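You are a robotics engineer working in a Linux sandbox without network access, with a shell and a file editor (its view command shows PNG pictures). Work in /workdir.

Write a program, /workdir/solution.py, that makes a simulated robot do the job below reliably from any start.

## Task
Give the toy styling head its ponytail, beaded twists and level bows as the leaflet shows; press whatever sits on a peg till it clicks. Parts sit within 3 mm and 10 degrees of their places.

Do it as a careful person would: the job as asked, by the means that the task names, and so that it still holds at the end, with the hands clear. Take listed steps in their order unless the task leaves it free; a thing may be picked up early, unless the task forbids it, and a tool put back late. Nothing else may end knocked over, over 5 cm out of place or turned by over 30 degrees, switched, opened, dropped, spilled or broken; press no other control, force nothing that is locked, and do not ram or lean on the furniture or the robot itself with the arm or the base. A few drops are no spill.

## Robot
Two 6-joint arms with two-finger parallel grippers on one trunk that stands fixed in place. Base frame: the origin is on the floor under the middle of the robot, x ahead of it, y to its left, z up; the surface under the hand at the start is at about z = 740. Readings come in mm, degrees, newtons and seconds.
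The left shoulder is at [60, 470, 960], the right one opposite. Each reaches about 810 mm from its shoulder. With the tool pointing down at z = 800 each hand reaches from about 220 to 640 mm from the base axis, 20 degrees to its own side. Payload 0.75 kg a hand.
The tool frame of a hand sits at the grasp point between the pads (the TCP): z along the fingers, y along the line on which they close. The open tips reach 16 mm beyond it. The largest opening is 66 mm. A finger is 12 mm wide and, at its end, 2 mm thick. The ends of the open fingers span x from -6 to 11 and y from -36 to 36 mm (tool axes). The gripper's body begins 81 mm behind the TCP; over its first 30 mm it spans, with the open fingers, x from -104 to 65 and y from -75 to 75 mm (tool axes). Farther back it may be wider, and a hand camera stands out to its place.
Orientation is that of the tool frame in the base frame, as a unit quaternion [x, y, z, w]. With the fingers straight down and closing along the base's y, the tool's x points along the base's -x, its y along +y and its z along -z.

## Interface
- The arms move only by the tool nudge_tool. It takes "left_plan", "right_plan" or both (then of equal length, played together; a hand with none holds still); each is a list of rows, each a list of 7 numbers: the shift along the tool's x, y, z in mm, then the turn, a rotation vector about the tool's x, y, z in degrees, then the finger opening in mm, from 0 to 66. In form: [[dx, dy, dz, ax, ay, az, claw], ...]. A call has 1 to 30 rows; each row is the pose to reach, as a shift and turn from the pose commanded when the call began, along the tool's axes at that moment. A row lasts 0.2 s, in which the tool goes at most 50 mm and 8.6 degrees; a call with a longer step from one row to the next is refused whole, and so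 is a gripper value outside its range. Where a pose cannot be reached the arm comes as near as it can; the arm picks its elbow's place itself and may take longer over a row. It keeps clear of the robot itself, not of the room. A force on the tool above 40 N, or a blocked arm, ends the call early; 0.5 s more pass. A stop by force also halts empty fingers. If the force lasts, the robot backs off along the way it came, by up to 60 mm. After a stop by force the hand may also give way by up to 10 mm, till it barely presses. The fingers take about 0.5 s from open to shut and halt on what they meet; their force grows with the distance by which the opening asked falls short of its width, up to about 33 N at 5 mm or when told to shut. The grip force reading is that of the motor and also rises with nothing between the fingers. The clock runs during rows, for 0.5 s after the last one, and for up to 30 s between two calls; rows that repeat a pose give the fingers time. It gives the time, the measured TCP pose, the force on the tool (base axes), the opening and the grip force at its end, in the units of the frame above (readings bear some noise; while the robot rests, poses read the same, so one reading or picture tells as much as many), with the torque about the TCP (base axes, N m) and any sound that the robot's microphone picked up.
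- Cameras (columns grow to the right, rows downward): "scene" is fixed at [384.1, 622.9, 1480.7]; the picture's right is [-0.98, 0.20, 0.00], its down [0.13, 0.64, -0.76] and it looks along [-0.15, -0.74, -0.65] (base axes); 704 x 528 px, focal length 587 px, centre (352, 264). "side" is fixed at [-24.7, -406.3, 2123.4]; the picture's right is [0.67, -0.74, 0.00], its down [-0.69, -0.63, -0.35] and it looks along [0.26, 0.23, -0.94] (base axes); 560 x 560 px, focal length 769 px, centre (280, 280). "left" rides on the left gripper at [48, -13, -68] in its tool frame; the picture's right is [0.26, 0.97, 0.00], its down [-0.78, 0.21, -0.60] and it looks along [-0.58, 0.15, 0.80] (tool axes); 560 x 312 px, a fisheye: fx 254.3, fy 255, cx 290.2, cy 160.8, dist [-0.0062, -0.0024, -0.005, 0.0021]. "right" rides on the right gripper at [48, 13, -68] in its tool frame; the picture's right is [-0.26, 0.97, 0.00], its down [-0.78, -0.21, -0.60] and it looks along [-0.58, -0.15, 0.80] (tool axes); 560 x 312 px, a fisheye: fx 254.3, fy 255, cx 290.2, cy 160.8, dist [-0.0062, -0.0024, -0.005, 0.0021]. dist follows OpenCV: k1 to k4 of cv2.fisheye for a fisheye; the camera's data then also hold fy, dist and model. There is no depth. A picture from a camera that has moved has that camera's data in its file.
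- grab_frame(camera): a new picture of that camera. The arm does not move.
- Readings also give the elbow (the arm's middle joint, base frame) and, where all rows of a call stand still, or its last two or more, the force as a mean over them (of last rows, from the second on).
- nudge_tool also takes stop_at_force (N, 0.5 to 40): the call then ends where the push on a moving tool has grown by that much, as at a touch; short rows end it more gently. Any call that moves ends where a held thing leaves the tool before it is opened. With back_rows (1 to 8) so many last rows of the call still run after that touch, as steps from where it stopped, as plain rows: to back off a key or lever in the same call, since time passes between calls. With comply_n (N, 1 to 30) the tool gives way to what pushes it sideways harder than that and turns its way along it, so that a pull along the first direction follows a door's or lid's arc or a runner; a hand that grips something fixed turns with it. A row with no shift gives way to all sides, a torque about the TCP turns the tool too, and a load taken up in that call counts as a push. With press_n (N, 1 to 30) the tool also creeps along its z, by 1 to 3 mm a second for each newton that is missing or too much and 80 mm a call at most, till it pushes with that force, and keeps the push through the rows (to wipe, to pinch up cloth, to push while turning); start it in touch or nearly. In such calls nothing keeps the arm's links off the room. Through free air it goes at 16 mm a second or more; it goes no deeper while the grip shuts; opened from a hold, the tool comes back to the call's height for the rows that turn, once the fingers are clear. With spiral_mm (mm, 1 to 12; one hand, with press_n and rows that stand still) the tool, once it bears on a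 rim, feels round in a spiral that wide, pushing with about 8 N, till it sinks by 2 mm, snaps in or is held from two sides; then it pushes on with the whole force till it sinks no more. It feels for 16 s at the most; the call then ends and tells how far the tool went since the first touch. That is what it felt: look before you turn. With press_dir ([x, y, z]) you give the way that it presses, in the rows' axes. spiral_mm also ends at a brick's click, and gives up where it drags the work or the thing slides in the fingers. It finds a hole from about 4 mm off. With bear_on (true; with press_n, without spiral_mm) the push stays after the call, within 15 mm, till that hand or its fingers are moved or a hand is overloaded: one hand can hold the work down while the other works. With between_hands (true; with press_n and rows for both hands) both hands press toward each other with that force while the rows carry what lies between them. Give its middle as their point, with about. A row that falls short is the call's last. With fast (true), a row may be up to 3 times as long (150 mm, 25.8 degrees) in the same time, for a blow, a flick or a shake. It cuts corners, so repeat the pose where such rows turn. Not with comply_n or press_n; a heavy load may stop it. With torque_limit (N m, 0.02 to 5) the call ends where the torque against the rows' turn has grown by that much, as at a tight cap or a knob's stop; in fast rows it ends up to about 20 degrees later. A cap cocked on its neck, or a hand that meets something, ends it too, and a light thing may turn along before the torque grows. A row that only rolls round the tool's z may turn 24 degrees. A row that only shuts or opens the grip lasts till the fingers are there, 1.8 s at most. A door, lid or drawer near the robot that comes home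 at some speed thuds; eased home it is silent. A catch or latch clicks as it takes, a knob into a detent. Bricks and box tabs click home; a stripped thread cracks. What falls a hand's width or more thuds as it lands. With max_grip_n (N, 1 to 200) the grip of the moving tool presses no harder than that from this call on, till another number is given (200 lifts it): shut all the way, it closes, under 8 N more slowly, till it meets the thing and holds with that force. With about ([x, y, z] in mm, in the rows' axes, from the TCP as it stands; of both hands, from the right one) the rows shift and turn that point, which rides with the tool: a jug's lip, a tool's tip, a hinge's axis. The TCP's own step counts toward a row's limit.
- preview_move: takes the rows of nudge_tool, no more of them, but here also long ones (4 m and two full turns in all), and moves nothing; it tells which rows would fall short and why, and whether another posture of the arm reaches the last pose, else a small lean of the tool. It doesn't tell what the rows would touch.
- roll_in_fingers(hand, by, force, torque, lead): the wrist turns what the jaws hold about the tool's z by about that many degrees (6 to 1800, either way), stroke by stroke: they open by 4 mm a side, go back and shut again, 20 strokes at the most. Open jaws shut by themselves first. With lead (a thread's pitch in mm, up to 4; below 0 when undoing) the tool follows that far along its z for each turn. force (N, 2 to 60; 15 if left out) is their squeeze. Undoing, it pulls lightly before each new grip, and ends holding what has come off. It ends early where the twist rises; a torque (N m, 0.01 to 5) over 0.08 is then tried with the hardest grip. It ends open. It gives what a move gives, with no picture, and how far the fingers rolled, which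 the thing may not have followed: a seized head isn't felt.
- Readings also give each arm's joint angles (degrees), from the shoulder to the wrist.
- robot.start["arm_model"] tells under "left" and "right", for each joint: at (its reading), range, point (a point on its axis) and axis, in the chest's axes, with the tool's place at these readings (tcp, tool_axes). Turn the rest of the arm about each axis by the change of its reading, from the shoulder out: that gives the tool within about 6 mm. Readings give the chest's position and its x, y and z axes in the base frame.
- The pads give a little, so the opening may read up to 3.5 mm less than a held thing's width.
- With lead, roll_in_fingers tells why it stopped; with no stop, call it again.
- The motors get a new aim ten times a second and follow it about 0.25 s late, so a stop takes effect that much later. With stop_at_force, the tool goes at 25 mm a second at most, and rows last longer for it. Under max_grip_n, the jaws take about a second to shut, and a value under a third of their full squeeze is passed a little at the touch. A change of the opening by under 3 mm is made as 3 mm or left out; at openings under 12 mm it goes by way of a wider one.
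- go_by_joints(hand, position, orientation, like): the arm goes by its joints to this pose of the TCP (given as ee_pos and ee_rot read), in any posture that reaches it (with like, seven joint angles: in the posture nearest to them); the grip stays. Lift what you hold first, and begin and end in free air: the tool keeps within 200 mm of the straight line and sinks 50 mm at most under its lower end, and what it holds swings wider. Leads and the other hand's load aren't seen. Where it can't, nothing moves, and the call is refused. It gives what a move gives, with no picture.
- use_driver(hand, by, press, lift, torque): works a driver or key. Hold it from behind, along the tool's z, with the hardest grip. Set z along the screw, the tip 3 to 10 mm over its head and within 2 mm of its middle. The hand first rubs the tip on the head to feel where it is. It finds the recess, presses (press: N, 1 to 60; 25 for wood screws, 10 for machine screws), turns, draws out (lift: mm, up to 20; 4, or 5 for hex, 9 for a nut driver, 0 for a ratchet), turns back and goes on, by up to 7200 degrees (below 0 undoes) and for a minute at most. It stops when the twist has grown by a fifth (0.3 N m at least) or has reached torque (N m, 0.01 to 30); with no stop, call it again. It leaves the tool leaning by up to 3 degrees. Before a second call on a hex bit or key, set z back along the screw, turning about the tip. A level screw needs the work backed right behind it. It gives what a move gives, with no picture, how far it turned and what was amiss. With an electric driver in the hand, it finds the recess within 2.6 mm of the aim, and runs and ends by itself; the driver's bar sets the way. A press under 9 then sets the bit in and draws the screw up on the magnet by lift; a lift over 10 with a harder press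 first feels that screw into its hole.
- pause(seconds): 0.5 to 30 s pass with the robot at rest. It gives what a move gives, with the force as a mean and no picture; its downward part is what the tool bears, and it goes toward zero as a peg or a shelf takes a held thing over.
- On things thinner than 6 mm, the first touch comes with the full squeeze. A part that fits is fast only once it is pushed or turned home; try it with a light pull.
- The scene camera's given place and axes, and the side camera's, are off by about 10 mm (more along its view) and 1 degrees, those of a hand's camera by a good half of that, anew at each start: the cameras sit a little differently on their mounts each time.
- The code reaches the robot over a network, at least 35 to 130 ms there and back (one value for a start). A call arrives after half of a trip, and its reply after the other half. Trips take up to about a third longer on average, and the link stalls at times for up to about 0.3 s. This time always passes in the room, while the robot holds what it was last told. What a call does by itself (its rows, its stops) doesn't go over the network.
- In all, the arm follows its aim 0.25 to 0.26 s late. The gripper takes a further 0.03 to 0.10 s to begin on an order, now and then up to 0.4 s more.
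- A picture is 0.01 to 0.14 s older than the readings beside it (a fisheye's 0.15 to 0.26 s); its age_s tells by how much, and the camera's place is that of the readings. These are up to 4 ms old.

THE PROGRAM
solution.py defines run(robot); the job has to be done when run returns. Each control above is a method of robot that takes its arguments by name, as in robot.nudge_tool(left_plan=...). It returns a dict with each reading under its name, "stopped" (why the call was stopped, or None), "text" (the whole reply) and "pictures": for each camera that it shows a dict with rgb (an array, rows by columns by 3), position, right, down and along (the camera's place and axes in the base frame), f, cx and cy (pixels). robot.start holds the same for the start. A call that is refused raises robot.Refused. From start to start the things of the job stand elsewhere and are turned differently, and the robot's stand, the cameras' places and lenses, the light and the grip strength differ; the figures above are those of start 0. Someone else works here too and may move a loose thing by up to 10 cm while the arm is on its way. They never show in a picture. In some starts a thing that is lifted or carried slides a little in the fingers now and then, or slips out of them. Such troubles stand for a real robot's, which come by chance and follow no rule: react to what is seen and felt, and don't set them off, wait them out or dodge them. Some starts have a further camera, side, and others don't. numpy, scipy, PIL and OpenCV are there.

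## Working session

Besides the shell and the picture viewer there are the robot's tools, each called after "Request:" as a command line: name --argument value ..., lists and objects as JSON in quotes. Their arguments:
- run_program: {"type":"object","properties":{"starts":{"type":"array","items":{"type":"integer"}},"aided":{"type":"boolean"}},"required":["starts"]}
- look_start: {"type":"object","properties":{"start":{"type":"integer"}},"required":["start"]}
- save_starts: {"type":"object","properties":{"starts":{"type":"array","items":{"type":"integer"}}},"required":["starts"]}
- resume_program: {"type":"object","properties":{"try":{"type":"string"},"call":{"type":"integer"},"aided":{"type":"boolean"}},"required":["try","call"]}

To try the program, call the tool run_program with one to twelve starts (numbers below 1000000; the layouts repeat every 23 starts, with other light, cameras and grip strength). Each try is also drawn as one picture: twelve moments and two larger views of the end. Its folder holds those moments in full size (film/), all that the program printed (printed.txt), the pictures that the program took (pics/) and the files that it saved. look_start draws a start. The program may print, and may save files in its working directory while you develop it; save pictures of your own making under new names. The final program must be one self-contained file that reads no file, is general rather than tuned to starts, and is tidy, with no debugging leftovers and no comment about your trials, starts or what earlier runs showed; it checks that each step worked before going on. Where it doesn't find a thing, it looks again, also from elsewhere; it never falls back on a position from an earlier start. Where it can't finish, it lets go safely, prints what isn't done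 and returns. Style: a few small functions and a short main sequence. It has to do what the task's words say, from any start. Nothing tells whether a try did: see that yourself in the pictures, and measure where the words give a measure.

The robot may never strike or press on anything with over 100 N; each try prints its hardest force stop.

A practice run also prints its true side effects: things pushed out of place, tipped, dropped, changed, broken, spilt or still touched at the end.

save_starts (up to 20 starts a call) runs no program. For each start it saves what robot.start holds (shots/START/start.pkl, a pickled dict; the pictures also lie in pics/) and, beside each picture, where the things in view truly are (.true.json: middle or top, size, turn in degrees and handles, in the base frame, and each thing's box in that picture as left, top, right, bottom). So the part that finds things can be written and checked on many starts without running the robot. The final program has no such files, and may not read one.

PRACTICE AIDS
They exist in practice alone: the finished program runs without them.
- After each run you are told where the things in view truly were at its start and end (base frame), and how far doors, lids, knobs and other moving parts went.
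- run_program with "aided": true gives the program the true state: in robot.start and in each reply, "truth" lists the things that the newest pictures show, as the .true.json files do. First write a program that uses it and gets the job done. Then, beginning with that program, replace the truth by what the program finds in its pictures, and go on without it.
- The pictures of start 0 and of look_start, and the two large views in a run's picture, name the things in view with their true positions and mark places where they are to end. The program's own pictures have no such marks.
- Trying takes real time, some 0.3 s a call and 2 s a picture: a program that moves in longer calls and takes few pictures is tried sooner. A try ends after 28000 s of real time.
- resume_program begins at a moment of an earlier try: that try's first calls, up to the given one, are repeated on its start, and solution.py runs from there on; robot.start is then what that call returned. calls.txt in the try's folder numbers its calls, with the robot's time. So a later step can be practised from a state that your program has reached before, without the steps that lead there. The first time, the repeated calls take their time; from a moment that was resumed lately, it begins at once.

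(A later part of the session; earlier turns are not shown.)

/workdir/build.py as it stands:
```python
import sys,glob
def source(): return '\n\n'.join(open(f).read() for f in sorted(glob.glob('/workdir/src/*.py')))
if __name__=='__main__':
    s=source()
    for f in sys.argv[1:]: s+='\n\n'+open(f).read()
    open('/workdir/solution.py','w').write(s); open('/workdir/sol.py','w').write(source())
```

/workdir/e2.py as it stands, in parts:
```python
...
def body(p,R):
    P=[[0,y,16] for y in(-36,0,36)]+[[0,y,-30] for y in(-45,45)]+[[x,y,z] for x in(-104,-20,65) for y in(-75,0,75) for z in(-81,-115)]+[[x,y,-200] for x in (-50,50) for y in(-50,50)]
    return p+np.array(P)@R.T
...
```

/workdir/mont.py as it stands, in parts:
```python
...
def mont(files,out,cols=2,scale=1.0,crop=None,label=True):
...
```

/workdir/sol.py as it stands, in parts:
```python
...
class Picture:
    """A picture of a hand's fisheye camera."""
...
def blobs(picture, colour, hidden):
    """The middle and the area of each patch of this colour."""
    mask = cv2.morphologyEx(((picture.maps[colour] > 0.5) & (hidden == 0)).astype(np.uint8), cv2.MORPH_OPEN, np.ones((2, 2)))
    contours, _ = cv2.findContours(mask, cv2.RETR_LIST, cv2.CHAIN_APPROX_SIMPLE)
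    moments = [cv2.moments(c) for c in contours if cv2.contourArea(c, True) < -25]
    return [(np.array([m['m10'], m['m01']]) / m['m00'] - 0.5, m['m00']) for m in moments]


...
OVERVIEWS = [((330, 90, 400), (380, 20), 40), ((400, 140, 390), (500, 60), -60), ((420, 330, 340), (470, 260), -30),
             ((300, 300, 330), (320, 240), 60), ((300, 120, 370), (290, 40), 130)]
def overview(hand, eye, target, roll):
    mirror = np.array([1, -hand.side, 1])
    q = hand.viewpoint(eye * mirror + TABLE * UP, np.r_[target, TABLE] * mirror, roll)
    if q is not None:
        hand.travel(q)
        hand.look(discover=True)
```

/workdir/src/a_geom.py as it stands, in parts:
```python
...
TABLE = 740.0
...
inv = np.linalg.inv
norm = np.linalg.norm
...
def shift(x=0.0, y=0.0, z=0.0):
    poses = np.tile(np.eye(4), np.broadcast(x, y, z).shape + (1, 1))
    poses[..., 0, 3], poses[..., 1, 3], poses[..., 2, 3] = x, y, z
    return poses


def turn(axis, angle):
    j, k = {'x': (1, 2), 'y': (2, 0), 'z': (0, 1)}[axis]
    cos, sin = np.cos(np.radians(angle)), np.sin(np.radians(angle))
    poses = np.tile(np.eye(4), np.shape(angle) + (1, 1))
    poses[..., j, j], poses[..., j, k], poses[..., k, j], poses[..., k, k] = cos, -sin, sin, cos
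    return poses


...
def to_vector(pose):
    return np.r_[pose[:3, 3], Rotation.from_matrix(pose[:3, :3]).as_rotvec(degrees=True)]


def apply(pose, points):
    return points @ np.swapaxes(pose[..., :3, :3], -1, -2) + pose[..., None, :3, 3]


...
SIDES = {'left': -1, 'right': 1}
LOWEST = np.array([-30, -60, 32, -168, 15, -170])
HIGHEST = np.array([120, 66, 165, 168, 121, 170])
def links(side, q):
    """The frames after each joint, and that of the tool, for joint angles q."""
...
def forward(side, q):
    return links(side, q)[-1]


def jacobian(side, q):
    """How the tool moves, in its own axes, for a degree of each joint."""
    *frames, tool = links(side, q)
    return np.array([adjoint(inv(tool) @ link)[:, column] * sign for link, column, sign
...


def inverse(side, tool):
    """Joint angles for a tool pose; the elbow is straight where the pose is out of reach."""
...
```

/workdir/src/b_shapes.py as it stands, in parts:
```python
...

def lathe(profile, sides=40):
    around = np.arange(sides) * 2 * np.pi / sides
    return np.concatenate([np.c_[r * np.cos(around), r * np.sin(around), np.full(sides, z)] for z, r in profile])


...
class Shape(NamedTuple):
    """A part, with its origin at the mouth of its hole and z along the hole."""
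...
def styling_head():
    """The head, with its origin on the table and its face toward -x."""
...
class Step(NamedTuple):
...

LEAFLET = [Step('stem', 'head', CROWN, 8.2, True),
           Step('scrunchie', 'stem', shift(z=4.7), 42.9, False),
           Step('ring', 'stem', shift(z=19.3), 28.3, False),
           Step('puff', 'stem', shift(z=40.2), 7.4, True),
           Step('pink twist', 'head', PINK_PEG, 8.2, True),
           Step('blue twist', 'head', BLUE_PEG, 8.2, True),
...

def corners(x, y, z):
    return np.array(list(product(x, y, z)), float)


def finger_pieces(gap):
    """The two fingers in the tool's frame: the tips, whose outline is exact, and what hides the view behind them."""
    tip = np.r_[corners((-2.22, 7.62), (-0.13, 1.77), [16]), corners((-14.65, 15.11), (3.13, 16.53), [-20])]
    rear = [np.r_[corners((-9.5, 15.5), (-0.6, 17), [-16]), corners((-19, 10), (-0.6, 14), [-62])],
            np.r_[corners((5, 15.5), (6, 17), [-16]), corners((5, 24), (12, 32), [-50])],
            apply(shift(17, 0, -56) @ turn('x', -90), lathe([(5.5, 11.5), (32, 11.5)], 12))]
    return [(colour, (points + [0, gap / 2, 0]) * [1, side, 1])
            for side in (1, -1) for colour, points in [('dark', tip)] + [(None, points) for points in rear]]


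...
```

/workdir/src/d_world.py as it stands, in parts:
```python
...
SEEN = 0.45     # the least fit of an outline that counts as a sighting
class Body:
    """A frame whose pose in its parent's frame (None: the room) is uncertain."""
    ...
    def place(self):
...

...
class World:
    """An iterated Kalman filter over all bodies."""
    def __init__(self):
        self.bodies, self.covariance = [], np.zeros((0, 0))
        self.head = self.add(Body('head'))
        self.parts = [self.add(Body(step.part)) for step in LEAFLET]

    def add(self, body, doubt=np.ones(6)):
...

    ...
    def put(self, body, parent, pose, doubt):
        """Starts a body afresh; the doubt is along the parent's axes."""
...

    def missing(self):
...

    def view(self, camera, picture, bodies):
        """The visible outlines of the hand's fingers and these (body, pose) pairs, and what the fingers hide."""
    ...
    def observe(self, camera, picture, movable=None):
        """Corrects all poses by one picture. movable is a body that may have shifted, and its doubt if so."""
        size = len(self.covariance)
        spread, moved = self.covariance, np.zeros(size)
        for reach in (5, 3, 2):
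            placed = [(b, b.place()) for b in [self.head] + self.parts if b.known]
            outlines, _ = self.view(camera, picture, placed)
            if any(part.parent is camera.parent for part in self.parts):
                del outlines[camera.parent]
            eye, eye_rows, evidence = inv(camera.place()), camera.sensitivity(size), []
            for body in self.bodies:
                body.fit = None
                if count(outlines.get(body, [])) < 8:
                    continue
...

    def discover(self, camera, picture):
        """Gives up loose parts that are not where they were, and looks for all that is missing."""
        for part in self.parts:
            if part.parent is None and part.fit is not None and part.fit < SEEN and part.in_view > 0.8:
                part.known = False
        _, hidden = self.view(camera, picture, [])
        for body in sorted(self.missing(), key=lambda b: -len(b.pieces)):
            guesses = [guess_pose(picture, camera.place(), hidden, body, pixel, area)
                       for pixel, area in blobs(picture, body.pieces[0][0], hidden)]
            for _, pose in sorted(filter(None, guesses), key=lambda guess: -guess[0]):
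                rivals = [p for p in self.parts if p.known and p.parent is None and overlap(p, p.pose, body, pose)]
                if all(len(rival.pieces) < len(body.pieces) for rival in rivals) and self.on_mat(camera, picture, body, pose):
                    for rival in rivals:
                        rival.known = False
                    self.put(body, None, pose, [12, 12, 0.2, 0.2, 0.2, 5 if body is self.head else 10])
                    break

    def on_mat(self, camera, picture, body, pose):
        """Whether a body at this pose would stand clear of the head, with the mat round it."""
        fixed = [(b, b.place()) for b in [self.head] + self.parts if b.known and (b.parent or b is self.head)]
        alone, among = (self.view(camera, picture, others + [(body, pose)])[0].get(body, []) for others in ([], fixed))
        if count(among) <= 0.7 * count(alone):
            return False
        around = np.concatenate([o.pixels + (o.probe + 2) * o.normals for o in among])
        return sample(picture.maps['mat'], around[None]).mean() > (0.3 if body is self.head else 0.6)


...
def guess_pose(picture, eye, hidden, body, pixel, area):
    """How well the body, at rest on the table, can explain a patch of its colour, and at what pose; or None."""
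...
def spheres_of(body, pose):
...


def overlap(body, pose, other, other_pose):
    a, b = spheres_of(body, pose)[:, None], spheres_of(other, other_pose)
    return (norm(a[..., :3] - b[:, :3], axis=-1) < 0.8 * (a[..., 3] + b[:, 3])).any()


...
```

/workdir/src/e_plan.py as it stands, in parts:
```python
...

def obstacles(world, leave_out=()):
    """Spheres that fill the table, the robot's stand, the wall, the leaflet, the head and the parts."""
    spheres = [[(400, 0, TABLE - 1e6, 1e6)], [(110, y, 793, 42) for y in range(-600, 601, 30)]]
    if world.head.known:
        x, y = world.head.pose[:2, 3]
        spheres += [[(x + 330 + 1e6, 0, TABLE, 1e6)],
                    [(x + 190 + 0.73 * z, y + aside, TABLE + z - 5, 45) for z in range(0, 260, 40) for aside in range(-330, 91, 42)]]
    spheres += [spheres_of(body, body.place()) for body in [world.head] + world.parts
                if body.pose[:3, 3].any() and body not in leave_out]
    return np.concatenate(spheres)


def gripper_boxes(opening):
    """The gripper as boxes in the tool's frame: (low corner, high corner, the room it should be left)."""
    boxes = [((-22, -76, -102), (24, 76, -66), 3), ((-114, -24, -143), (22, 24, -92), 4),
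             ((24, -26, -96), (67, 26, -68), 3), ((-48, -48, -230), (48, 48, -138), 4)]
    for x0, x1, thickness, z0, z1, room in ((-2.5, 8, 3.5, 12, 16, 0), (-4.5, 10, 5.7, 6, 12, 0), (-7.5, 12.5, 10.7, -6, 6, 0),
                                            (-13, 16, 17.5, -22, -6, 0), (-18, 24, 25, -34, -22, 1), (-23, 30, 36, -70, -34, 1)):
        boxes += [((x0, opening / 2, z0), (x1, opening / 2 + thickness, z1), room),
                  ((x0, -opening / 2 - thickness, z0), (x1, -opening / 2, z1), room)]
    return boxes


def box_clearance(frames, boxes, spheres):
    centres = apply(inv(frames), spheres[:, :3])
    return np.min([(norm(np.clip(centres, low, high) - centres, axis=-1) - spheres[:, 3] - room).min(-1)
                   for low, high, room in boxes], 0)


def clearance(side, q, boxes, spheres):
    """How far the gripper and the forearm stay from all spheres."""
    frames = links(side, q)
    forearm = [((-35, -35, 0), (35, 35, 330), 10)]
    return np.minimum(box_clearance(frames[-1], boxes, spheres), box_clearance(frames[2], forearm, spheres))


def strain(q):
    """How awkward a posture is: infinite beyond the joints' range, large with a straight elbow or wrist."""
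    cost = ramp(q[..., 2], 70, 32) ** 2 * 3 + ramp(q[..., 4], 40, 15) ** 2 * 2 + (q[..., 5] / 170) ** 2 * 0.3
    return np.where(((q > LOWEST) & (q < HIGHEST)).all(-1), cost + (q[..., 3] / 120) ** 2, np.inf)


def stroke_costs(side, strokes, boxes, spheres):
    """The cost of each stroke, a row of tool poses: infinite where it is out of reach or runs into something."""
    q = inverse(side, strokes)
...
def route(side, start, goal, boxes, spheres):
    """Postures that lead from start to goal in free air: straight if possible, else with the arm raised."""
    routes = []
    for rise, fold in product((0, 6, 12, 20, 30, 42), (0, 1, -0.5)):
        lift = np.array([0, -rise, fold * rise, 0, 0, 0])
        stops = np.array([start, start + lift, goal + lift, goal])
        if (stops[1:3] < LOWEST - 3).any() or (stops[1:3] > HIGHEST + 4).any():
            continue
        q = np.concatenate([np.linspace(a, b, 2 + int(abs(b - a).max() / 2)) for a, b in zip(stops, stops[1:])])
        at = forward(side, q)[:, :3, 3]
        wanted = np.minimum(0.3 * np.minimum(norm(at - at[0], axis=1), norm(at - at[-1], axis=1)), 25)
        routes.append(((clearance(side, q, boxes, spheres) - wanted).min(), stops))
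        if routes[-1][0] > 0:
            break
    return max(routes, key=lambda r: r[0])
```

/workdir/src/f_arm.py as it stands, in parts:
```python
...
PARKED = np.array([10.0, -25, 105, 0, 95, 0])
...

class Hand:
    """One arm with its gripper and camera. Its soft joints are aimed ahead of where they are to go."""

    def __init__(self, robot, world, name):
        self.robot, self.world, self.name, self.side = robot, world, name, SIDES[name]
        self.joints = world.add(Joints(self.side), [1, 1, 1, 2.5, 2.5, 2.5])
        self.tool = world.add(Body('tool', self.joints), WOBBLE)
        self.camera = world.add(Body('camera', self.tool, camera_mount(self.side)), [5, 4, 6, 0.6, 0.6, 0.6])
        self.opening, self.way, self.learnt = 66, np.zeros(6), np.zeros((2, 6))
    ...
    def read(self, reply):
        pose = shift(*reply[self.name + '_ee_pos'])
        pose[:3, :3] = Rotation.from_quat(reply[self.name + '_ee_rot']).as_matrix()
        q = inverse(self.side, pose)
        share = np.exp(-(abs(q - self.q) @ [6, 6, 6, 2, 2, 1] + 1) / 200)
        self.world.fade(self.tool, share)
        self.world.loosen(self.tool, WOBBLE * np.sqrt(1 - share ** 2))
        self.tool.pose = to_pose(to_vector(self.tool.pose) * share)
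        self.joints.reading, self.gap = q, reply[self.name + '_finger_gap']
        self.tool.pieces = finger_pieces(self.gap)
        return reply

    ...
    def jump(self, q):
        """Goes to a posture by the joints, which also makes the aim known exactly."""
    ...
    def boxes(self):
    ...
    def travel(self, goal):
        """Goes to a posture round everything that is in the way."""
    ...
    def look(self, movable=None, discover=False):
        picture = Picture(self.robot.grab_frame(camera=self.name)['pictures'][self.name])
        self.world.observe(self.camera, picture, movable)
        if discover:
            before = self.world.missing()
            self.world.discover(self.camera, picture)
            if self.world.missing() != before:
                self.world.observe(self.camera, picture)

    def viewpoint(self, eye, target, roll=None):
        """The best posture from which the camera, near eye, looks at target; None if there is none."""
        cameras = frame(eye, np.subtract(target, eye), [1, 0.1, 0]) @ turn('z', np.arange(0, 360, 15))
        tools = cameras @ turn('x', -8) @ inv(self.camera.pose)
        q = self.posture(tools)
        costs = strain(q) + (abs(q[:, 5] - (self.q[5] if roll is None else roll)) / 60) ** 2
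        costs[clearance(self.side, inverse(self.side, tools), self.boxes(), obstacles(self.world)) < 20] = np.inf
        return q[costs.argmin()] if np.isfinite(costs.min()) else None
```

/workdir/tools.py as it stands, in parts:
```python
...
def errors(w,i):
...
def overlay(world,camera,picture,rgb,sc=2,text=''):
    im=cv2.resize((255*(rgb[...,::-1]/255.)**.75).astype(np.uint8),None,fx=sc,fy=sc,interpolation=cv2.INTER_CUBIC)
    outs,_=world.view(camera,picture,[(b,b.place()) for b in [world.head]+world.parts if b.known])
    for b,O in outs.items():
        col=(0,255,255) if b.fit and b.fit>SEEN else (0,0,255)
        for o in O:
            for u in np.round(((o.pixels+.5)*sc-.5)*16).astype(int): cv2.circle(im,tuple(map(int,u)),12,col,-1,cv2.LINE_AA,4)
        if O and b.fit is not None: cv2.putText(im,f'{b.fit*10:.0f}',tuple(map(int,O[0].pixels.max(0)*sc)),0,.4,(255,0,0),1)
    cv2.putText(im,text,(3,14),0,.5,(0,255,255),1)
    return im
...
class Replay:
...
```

```bash
cd /workdir; python3 - <<'E'
s=open('src/b_shapes.py').read()
s=s.replace('''SHAPES = {'head': styling_head(), 'stem\'''','''def leaflet():
    """The leaflet on its easel, with its origin at the middle of its lower edge."""
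    lean = turn('y', 36)
    centres = apply(lean, corners([37], np.arange(-195, 196, 30), np.arange(0, 331, 30)))
    return Shape([('white', apply(lean, corners((0, 2), (-210, 210), (0, 328))))], [(*p, 40) for p in centres], round=False)


SHAPES = {'head': styling_head(), 'leaflet': leaflet(), 'stem\'''')
a=s.index('def corners'); b=s.index('def finger_pieces')
c=s[a:b]; s=s[:a]+s[b:]; s=s.replace('def lathe(',c+'def lathe(',1)
s=s.replace("LEAFLET = [","STEPS = [").replace("\n           Step(","\n         Step(")
open('src/b_shapes.py','w').write(s)

s=open('src/d_world.py').read()
s=s.replace('''        self.head = self.add(Body('head'))
        self.parts = [self.add(Body(step.part)) for step in LEAFLET]
''','''        self.things = [self.add(Body(name)) for name in ['head', 'leaflet'] + [step.part for step in STEPS]]
        self.head, self.leaflet, *self.parts = self.things
''')
s=s.replace("placed = [(b, b.place()) for b in [self.head] + self.parts if b.known]","placed = [(b, b.place()) for b in self.things if b.known]")
a=s.index('    def discover(self'); b=s.index('    def on_mat')
s=s[:a]+'''    def discover(self, camera, picture):
        """Looks anew for what is missing, and for loose parts that fit badly. Tells whether it found any."""
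        doubtful = [p for p in self.parts if p.parent is None and p.fit is not None and p.fit < 0.7 and p.in_view > 0.75]
        for part in doubtful:
            part.known = part.fit > SEEN
        wanted = sorted(self.missing() + [p for p in doubtful if p.known], key=lambda b: -len(b.pieces))
        return any([self.find(camera, picture, body) for body in wanted])

    def find(self, camera, picture, body):
        _, hidden = self.view(camera, picture, [])
        guesses = [guess_pose(picture, camera.place(), hidden, body, pixel, area)
                   for pixel, area in blobs(picture, body.pieces[0][0], hidden)]
        for fit, pose in sorted(filter(None, guesses), key=lambda guess: -guess[0]):
            rivals = [p for p in self.parts if p.known and p.parent is None and p is not body and overlap(p, body, pose)]
            if any(len(rival.pieces) >= len(body.pieces) for rival in rivals) or (body.known and fit < body.fit + 0.1):
                continue
            if self.on_mat(camera, picture, body, pose):
                for rival in rivals:
                    rival.known = False
                self.put(body, None, pose, [12, 12, 0.2, 0.2, 0.2, 8 if body.shape.lies or not body.shape.round else 0.1])
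                if body is self.head:
                    self.put(self.leaflet, None, pose @ shift(153, -124), [20, 20, 0.2, 0.2, 0.2, 3])
                return True
        return False

'''+s[b:]
s=s.replace("fixed = [(b, b.place()) for b in [self.head] + self.parts if b.known and (b.parent or b is self.head)]","fixed = [(b, b.place()) for b in self.things if b.known and (b.parent or b not in self.parts)]")
s=s.replace('''def overlap(body, pose, other, other_pose):
    a, b = spheres_of(body, pose)[:, None], spheres_of(other, other_pose)''','''def overlap(body, other, other_pose):
    a, b = spheres_of(body, body.place())[:, None], spheres_of(other, other_pose)''')
open('src/d_world.py','w').write(s)

s=open('src/f_arm.py').read()
s=s.replace('''        if discover:
            before = self.world.missing()
            self.world.discover(self.camera, picture)
            if self.world.missing() != before:
                self.world.observe(self.camera, picture)
''','''        if discover and self.world.discover(self.camera, picture):
            self.world.observe(self.camera, picture)
''')
s=s.replace('''        pose = shift(*reply[self.name + '_ee_pos'])
        pose[:3, :3] = Rotation.from_quat(reply[self.name + '_ee_rot']).as_matrix()
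        q = inverse(self.side, pose)
''','''        q = joint_angles(reply, self.name)
''')
s=s.replace('''class Hand:''','''def joint_angles(reply, name):
    """An arm's joint readings, refined by the reading of its tool's pose."""
    q = np.delete(reply[name + '_joint angles'], 2)
    pose = shift(*reply[name + '_ee_pos'])
    pose[:3, :3] = Rotation.from_quat(reply[name + '_ee_rot']).as_matrix()
    weights = np.array([8, 8, 8, 15, 15, 15])
    rows = np.r_[jacobian(SIDES[name], q) * weights[:, None], 25 * np.eye(6)]
    miss = np.r_[to_vector(inv(forward(SIDES[name], q)) @ pose) * weights, np.zeros(6)]
    return q + np.linalg.lstsq(rows, miss, rcond=None)[0]


class Hand:''')
open('src/f_arm.py','w').write(s)

s=open('src/e_plan.py').read()
a=s.index('def obstacles'); b=s.index('def gripper_boxes')
s=s[:a]+'''def obstacles(world, leave_out=()):
    """Spheres that fill the robot's stand, the wall, and all things that have been seen."""
    spheres = [[(110, y, 793, 42) for y in range(-600, 601, 30)]]
    if world.leaflet.known:
        spheres.append([(world.leaflet.pose[0, 3] + 190 + 1e6, 0, TABLE, 1e6)])
    spheres += [spheres_of(b, b.place()) for b in world.things if b.pose[:3, 3].any() and b not in leave_out]
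    return np.concatenate(spheres)


'''+s[b:]
a=s.index('def box_clearance'); b=s.index('def strain')
s=s[:a]+'''def box_clearance(frames, boxes, spheres):
    """For each frame, how far its boxes stay from all spheres, up to 30 mm."""
    centres = apply(inv(frames), spheres[:, :3])
    lows, highs, _ = zip(*boxes)
    near = norm(np.clip(centres, np.min(lows, 0), np.max(highs, 0)) - centres, axis=-1) < spheres[:, 3] + 35
    gaps, centres = np.full(near.shape, 30.0), centres[near]
    gaps[near] = np.min([norm(np.clip(centres, low, high) - centres, axis=-1) - room for low, high, room in boxes], 0) \\
        - np.broadcast_to(spheres[:, 3], near.shape)[near]
    return np.minimum(gaps.min(-1), 30)


def clearance(side, q, boxes, spheres):
    """How far the gripper and the forearm stay from all spheres, and how far the gripper stays over the table."""
    frames = links(side, q)
    room = np.minimum(box_clearance(frames[-1], boxes, spheres),
                      box_clearance(frames[2], [((-35, -35, 0), (35, 35, 330), 5)], spheres))
    heights = [apply(frames[-1], corners(*zip(low, high)))[..., 2].min(-1) - extra for low, high, extra in boxes]
    return room, np.min(heights, 0) - TABLE


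'''+s[b:]
s=s.replace("(clearance(side, q, boxes, spheres) - wanted)","(np.minimum(*clearance(side, q, boxes, spheres)) - wanted)")
s=s.replace("if (stops[1:3] < LOWEST - 3).any() or (stops[1:3] > HIGHEST + 4).any():","if rise and ((stops[1:3, 1:3] < [-90, 20]).any() or (stops[1:3, 2] > 170).any()):")
open('src/e_plan.py','w').write(s)
s=open('src/f_arm.py').read()
s=s.replace("costs[clearance(self.side, inverse(self.side, tools), self.boxes(), obstacles(self.world)) < 20]","costs[np.minimum(*clearance(self.side, inverse(self.side, tools), self.boxes(), obstacles(self.world))) < 20]")
open('src/f_arm.py','w').write(s)
s=open('tools.py').read()
s=s.replace("for b in [world.head]+world.parts if b.known","for b in world.things if b.known")
open('tools.py','w').write(s)
E
cat > x2.py <<'E'
def run(robot):
    world=World(); hands={n:Hand(robot,world,n) for n in SIDES}
    for h in hands.values(): h.jump(PARKED)
    for h in hands.values():
        for v in OVERVIEWS: overview(h,*v)
        if h.name=='left': h.travel(PARKED)
    print([b.name for b in world.missing()])
    return world
E
cat > t5.py <<'E'
from tools import *
exec(open('x2.py').read()); _l=Hand.look
def look(s,**k):
    _l(s,**k); ims.append(overlay(s.world,s.camera,Picture(dict(r.log[r.n][2]['pictures'][s.name],rgb=r.rgb)),r.rgb,text=str(r.n)))
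Hand.look=look
for n in map(int,sys.argv[1:]):
    r=Replay(n); ims=[]; w=run(r); pickle.dump([(b.name,b.pose,b.known) for b in w.things],open(f'v/w{r.no%23}.pkl','wb'))
    print(n,r.no,'head',to_vector(w.head.pose)[[0,1,5]].round(0),'leaf',to_vector(inv(w.head.pose)@w.leaflet.pose)[[0,1,5]].round(0),errors(w,r.no))
mont([ims[i] for i in (0,1,2,5,6,7)],'v/a.png',2,.8); pickle.dump(ims,open('v/ims.pkl','wb'))
E
python3 t5.py 8;  python3 build.py x2.py dev.py
```

```text
[]
8 1 head [ 434. -149.    0.] leaf [ 164. -124.    0.] stst:5,4/1 scsc:6,2 riri:5,3 pupu:6,3 pitw:4,7/1 bltw:6,4/1 whbe:3,1 whbe:7,2 pube:3,4 pube:6,2 pibo:5,5 blbo:7,3 bobo:3,4/1 bobo:6,4/-2
```

View /workdir/v/a.png

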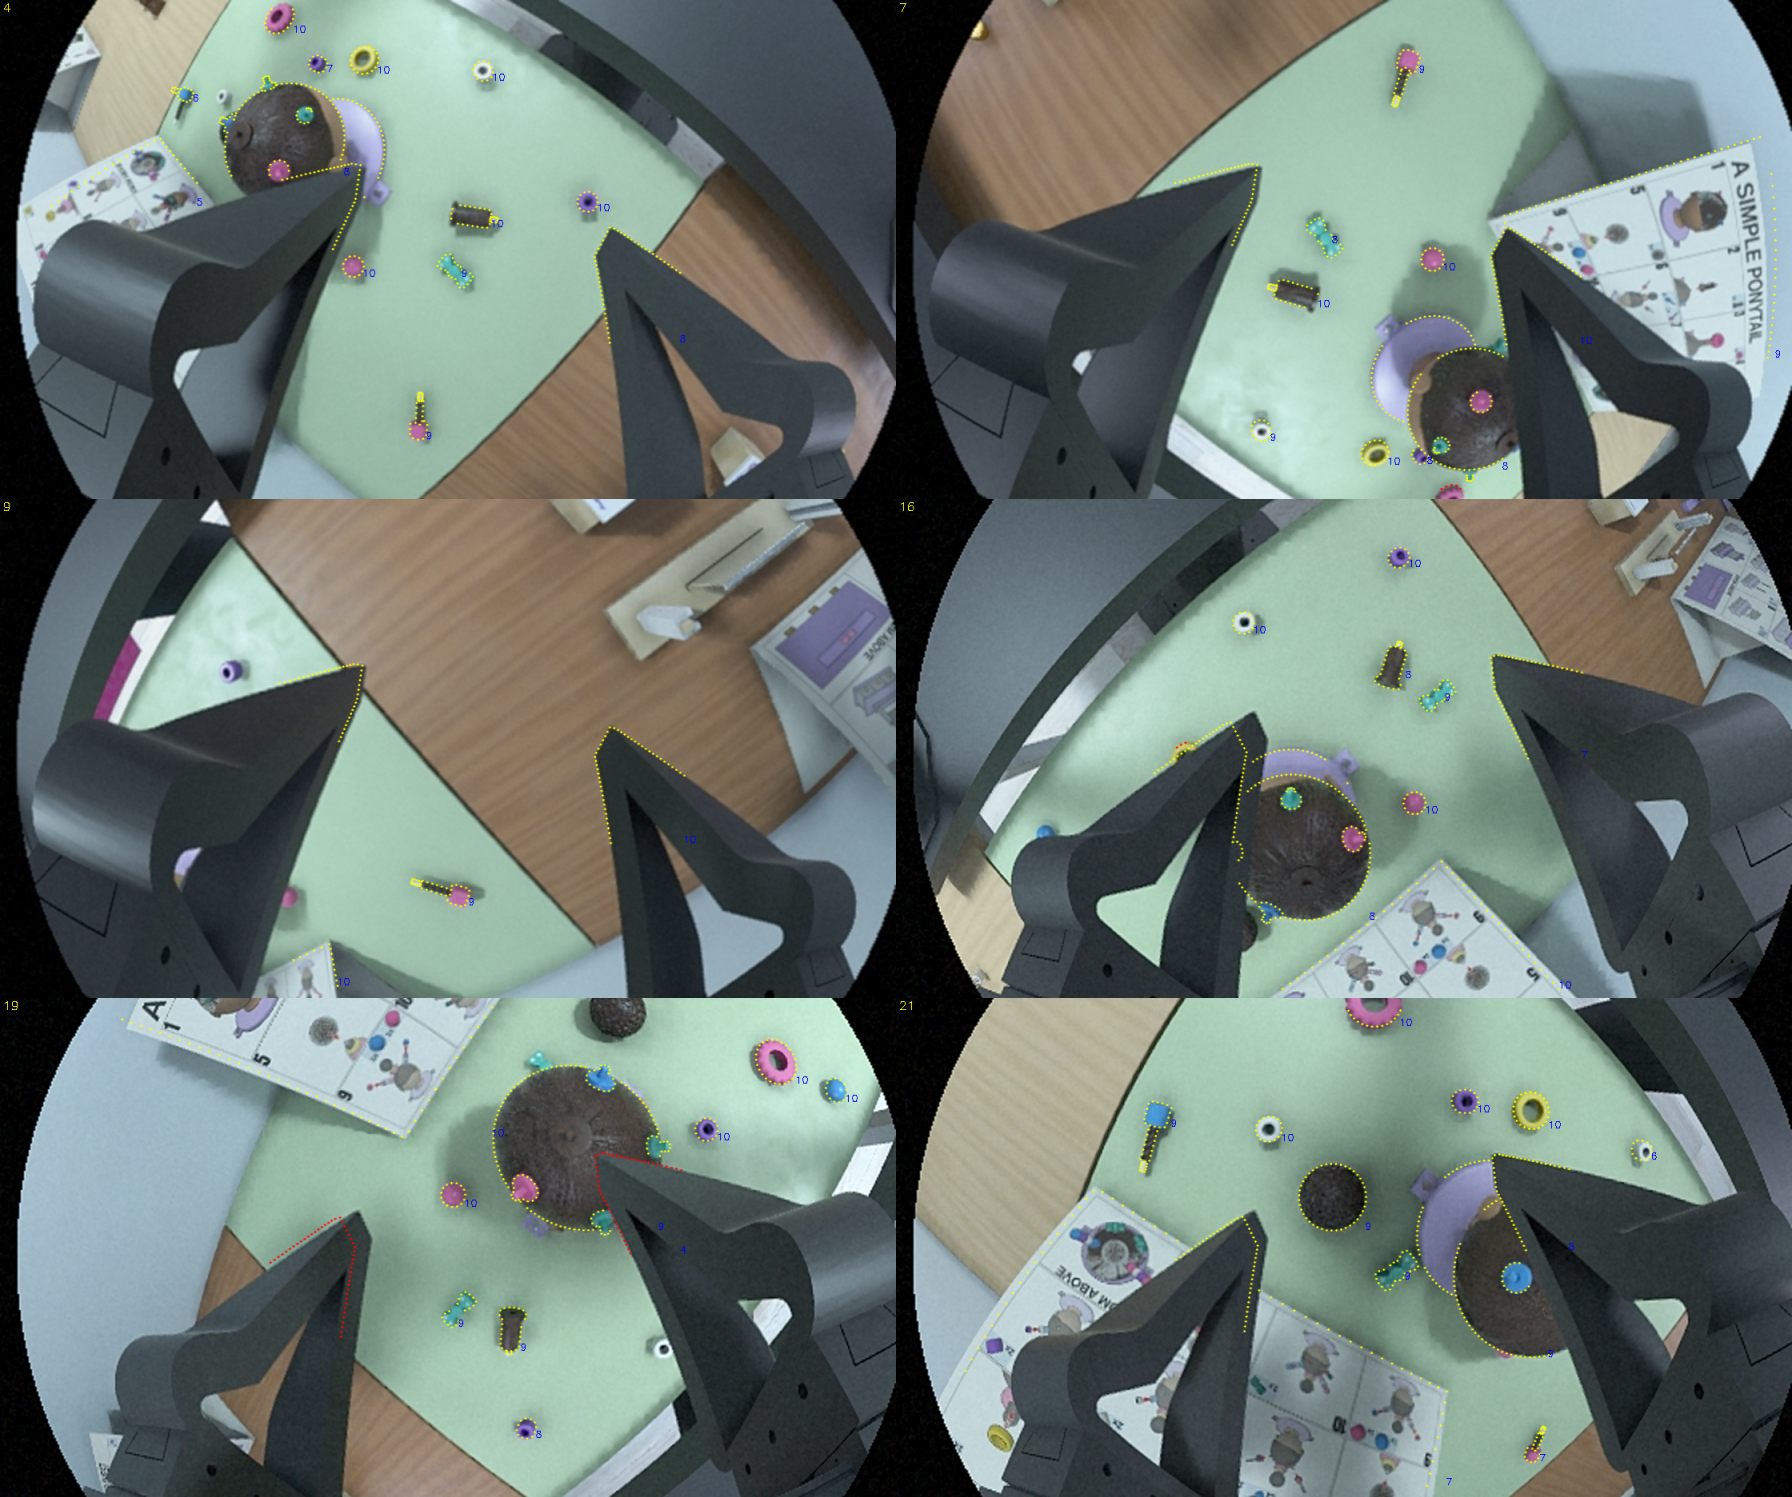

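```bash
cd /workdir && ls && wc -l src/*.py
```

```text
an.py
b7.pkl
batch.py
build.py
dev.py
e2.py
e3.py
explib.py
fing.py
grip.pkl
lay.py
mont.py
pics
runs
shape.py
shots
sol.py
solution.py
src
start0
t1.py
t10.py
t11.py
t12.py
t2.py
t3.py
t4.py
t5.py
t6.py
t7.py
t8.py
t9.py
tools.py
tplan.py
tplan.sh
v
vis.py
x1.py
x2.py
  122 src/a_geom.py
  143 src/b_shapes.py
  157 src/c_vision.py
  268 src/d_world.py
  160 src/e_plan.py
  133 src/f_arm.py
   13 src/g_task.py
  996 total
```

```bash
cd /workdir && cat src/a_geom.py src/b_shapes.py
```

```text
"""Dress the toy styling head as its leaflet shows.

The hand cameras find the head and the parts by their outlines. One Kalman filter keeps their poses
together with the errors of the arms, so that a held part can be lined up with its pin by sight.
Poses are 4 x 4 matrices; lengths are in mm, angles in degrees.
"""
from itertools import product
from typing import NamedTuple

import cv2
import numpy as np
from scipy.spatial.transform import Rotation

TABLE = 740.0
UP = np.array([0.0, 0.0, 1.0])
RAD = np.pi / 180
inv = np.linalg.inv
norm = np.linalg.norm


class Stuck(Exception):
    """A step could not be finished."""


# ---------------------------------------------------------------- poses

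def unit(v):
    return np.asarray(v, float) / (norm(v, axis=-1, keepdims=True) + 1e-12)


def shift(x=0.0, y=0.0, z=0.0):
    poses = np.tile(np.eye(4), np.broadcast(x, y, z).shape + (1, 1))
    poses[..., 0, 3], poses[..., 1, 3], poses[..., 2, 3] = x, y, z
    return poses


def turn(axis, angle):
    j, k = {'x': (1, 2), 'y': (2, 0), 'z': (0, 1)}[axis]
    cos, sin = np.cos(np.radians(angle)), np.sin(np.radians(angle))
    poses = np.tile(np.eye(4), np.shape(angle) + (1, 1))
    poses[..., j, j], poses[..., j, k], poses[..., k, j], poses[..., k, k] = cos, -sin, sin, cos
    return poses


def frame(origin, z, x):
    """The pose at origin with this z axis, and its x axis as near to x as can be."""
    z = unit(z)
    y = unit(np.cross(z, x))
    return np.r_[np.c_[np.cross(y, z), y, z, origin], [[0, 0, 0, 1]]]


def to_pose(vector):
    pose = shift(*vector[:3])
    pose[:3, :3] = Rotation.from_rotvec(vector[3:], degrees=True).as_matrix()
    return pose


def to_vector(pose):
    return np.r_[pose[:3, 3], Rotation.from_matrix(pose[:3, :3]).as_rotvec(degrees=True)]


def apply(pose, points):
    return points @ np.swapaxes(pose[..., :3, :3], -1, -2) + pose[..., None, :3, 3]


def adjoint(pose):
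    """Carries a small shift and turn from the pose's own axes to those it is given in."""
    axes = pose[:3, :3]
    return np.block([[axes, RAD * np.cross(pose[:3, 3], axes.T).T], [np.zeros((3, 3)), axes]])


# ---------------------------------------------------------------- arm kinematics

SIDES = {'left': -1, 'right': 1}
LOWEST = np.array([-30, -60, 32, -168, 15, -170])
HIGHEST = np.array([120, 66, 165, 168, 121, 170])


def links(side, q):
    """The frames after each joint, and that of the tool, for joint angles q."""
    q = np.moveaxis(q, -1, 0)
    frames = [shift(60, -470 * side, 960) @ turn('z', side * q[0])]
    for move in (turn('y', q[1]), shift(59.5, 0, 300) @ turn('y', q[2]), shift(z=300) @ turn('z', side * q[3]),
                 turn('y', q[4]), turn('z', side * q[5]), shift(z=199.7)):
        frames.append(frames[-1] @ move)
    return frames


def forward(side, q):
    return links(side, q)[-1]


def jacobian(side, q):
    """How the tool moves, in its own axes, for a degree of each joint."""
    *frames, tool = links(side, q)
    return np.array([adjoint(inv(tool) @ link)[:, column] * sign for link, column, sign
                     in zip(frames, (5, 4, 4, 5, 4, 5), (side, 1, 1, side, 1, side))]).T


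def inverse(side, tool):
    """Joint angles for a tool pose; the elbow is straight where the pose is out of reach."""
    x, y, z = np.moveaxis(tool[..., :3, 3] - 199.7 * tool[..., :3, 2] - [60, -470 * side, 960], -1, 0)
    upper, crank = np.hypot(59.5, 300), np.arctan2(59.5, 300)
    bend = np.arccos(np.clip((x * x + y * y + z * z - upper ** 2 - 300 ** 2) / (600 * upper), -1, 1))
    lean = np.arctan2(np.hypot(x, y), z) - np.arctan2(300 * np.sin(bend), upper + 300 * np.cos(bend))
    swing = np.arctan2(y, x)
    wrist = turn('y', -(lean + bend) / RAD) @ turn('z', -swing / RAD) @ tool
    return np.stack([side * swing, lean - crank, bend + crank,
                     side * np.arctan2(wrist[..., 1, 2], wrist[..., 0, 2]),
                     np.arccos(np.clip(wrist[..., 2, 2], -1, 1)),
                     side * np.arctan2(wrist[..., 2, 1], -wrist[..., 2, 0])], -1) / RAD


def gravity(side, q):
    """The torque of the arm's own weight on each joint, N m."""
    *frames, tool = links(side, q)
    masses = [(1, 0.9, frames[1] @ [30, 0, 150, 1]), (2, 0.9, frames[2] @ [0, 0, 150, 1]),
              (4, 0.3, tool @ [0, 0, -133, 1]), (5, 0.6, tool @ [-20, 0, -100, 1])]
    axes = [link[:3, column] * sign for link, column, sign
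            in zip(frames, (2, 1, 1, 2, 1, 2), (side, 1, 1, side, 1, side))]
    return np.array([sum(mass * np.cross(UP, at[:3] - frames[j][:3, 3]) @ axes[j]
                         for link, mass, at in masses if link >= j) for j in range(6)]) * 9.81e-3
# ---------------------------------------------------------------- shapes

def corners(x, y, z):
    return np.array(list(product(x, y, z)), float)


def lathe(profile, sides=40):
    around = np.arange(sides) * 2 * np.pi / sides
    return np.concatenate([np.c_[r * np.cos(around), r * np.sin(around), np.full(sides, z)] for z, r in profile])


def drum(radius, bottom, top, edge=0.5, sides=40):
    arc = [(edge * (1 - np.sin(a)), radius - edge * (1 - np.cos(a))) for a in np.linspace(0, np.pi / 2, 4)]
    return lathe([(bottom + z, r) for z, r in arc] + [(top - z, r) for z, r in arc], sides)


def ball(radius, height, sides=40):
    """A ball with its middle at this height, cut off at z = 0."""
    arc = np.linspace(-np.arcsin(min(height / radius, 1)), np.pi / 2, sides // 2 + 1)
    return lathe([(height + radius * np.sin(a), radius * np.cos(a)) for a in arc], sides)


class Shape(NamedTuple):
    """A part, with its origin at the mouth of its hole and z along the hole."""
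    pieces: list                    # convex pieces: (colour, points)
    spheres: list                   # the room it takes up: (x, y, z, radius)
    width: float = 0.0              # between the fingers
    grip: float = 0.0               # height at which it is held
    rest: np.ndarray = np.eye(4)    # how it lies on the mat
    round: bool = True              # whether any turn about z is as good as another

    @property
    def lies(self):
        return self.rest[2, 2] < 0.5


def bead(colour):
    return Shape([(colour, drum(10, 0, 15.3, 2.4))], [(0, 0, 7.6, 11)], 20, 8.5)


def bobble(colour):
    return Shape([(colour, ball(12.06, 9.4))], [(0, 0, 9.4, 12)], 24, 9.4)


def hoop(colour, radius, height, edge):
    spheres = [(*p, height / 2 + 1) for p in lathe([(height / 2, radius - height / 2)], 8)]
    return Shape([(colour, drum(radius, 0, height, edge))], spheres, 2 * radius, height / 2 + 1)


def twist(colour):
    pieces = [(colour, drum(10.2, 0, 18.2, 1.7)), ('dark', drum(3.9, 18.2, 50.2)), ('white', drum(2.56, 50.2, 59.8))]
    spheres = [(0, 0, 9, 12)] + [(0, 0, z, 5) for z in (24, 32, 40, 48, 56)]
    return Shape(pieces, spheres, 20.4, 10.5, shift(-20, 0, 10.2) @ turn('y', 90))


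def stem():
    pieces = [('dark', drum(9.7, 0, 40.2, 3.9)), ('dark', drum(13, 0, 4.7)), ('white', drum(2.5, 40.2, 47.6))]
    spheres = [(0, 0, 6, 14), (0, 0, 20, 11), (0, 0, 32, 11), (0, 0, 44, 4)]
    return Shape(pieces, spheres, 19.4, 22, shift(-20, 0, 12.95) @ turn('y', 95))


def bow():
    wing = np.concatenate([drum(3.6, 0, 12, 1, 16) + [x, y, 0] for x, y in ((4.9, 15.4), (-4.9, 15.4), (0.5, 5), (-0.5, 5))])
    pieces = [('green', drum(6.3, 0, 15.4, 1.5)), ('green', wing), ('green', wing * [1, -1, 1])]
    return Shape(pieces, [(0, y, 7, 9) for y in (-12, 0, 12)], 38, 7, round=False)


def peg(x, z, azimuth, elevation, distance):
    """The seat of a peg on the head: z along the pin, y level."""
    return shift(x, 0, z) @ turn('z', azimuth) @ turn('y', 90 - elevation) @ shift(z=distance)


CROWN = shift(0.4, 0, 163.2)
PINK_PEG, BLUE_PEG = (peg(1.6, 105.7, azimuth, 40.5, 56.7) for azimuth in (80.9, -80.9))
LEFT_PEG, RIGHT_PEG = (peg(-5.7, 103, azimuth, 33.9, 56.45) for azimuth in (141.9, -141.9))


def styling_head():
    """The head, with its origin on the table and its face toward -x."""
    pieces = [('dark', (ball(1, 1, 64) - UP) * [61.6, 56.7, 64.5] + [0.5, 0, 96.1]),
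              ('lilac', drum(67.3, -4, 11, 4, 64)), (None, drum(22, 10, 60))]
    spheres = [(0, 0, 96, 61.5), (0, 0, 25, 30), (-58, 0, 80, 10)] + [(*p, 9) for p in lathe([(4, 59)], 24)]
    for side in (1, -1):
        pieces += [(None, ball(14, 88, 12) + [0, 50 * side, 0]), (None, drum(14, 0, 5, sides=8) + [0, 68 * side, 0])]
        spheres += [(0, 50 * side, 88, 14), (0, 72 * side, 0, 12)]
    for colour, seat, radius in (('dark', CROWN, 11.9), ('pink', PINK_PEG, 8.9), ('blue', BLUE_PEG, 8.9),
                                 ('green', LEFT_PEG, 6.9), ('green', RIGHT_PEG, 6.9)):
        pieces += [(colour, apply(seat, drum(radius, -3.8, 0))), (colour, apply(seat, drum(2.9, 0, 8.2, 0.8)))]
        spheres.append((*(seat @ [0, 0, 3, 1])[:3], 6))
    return Shape(pieces, spheres, round=False)


def leaflet():
    """The leaflet on its easel, with its origin at the middle of its lower edge."""
    lean = turn('y', 36)
    centres = apply(lean, corners([37], np.arange(-195, 196, 30), np.arange(0, 331, 30)))
    return Shape([('white', apply(lean, corners((0, 2), (-210, 210), (0, 328))))], [(*p, 40) for p in centres], round=False)


SHAPES = {'head': styling_head(), 'leaflet': leaflet(), 'stem': stem(), 'bow': bow(),
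          'scrunchie': hoop('pink', 22.5, 14.6, 5.6), 'ring': hoop('yellow', 16.65, 12, 3.2),
          'puff': Shape([('dark', ball(27, 20))], [(0, 0, 20, 27)], 54, 20),
          'pink twist': twist('pink'), 'blue twist': twist('blue'),
          'white bead': bead('white'), 'purple bead': bead('purple'),
          'pink bobble': bobble('pink'), 'blue bobble': bobble('blue')}


class Step(NamedTuple):
    part: str
    onto: str
    seat: np.ndarray    # the part's place on what carries it
    travel: float       # from the tip of the pin down to the seat
    clicks: bool


STEPS = [Step('stem', 'head', CROWN, 8.2, True),
         Step('scrunchie', 'stem', shift(z=4.7), 42.9, False),
         Step('ring', 'stem', shift(z=19.3), 28.3, False),
         Step('puff', 'stem', shift(z=40.2), 7.4, True),
         Step('pink twist', 'head', PINK_PEG, 8.2, True),
         Step('blue twist', 'head', BLUE_PEG, 8.2, True),
         Step('white bead', 'pink twist', shift(z=18.2), 41.6, False),
         Step('white bead', 'blue twist', shift(z=18.2), 41.6, False),
         Step('purple bead', 'pink twist', shift(z=33.5), 26.3, False),
         Step('purple bead', 'blue twist', shift(z=33.5), 26.3, False),
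         Step('pink bobble', 'pink twist', shift(z=50.2), 9.6, True),
         Step('blue bobble', 'blue twist', shift(z=50.2), 9.6, True),
         Step('bow', 'head', LEFT_PEG, 8.2, True),
         Step('bow', 'head', RIGHT_PEG, 8.2, True)]


def finger_pieces(gap):
    """The two fingers in the tool's frame: the tips, whose outline is exact, and what hides the view behind them."""
    tip = np.r_[corners((-2.22, 7.62), (-0.13, 1.77), [16]), corners((-14.65, 15.11), (3.13, 16.53), [-20])]
    rear = [np.r_[corners((-9.5, 15.5), (-0.6, 17), [-16]), corners((-19, 10), (-0.6, 14), [-62])],
            np.r_[corners((5, 15.5), (6, 17), [-16]), corners((5, 24), (12, 32), [-50])],
            apply(shift(17, 0, -56) @ turn('x', -90), lathe([(5.5, 11.5), (32, 11.5)], 12))]
    return [(colour, (points + [0, gap / 2, 0]) * [1, side, 1])
            for side in (1, -1) for colour, points in [('dark', tip)] + [(None, points) for points in rear]]


def camera_mount(side):
    return frame([47, 12 * side, -67.5], [-0.5768, -0.153 * side, 0.8024], [-0.2565 * side, 0.9665, 0])
```

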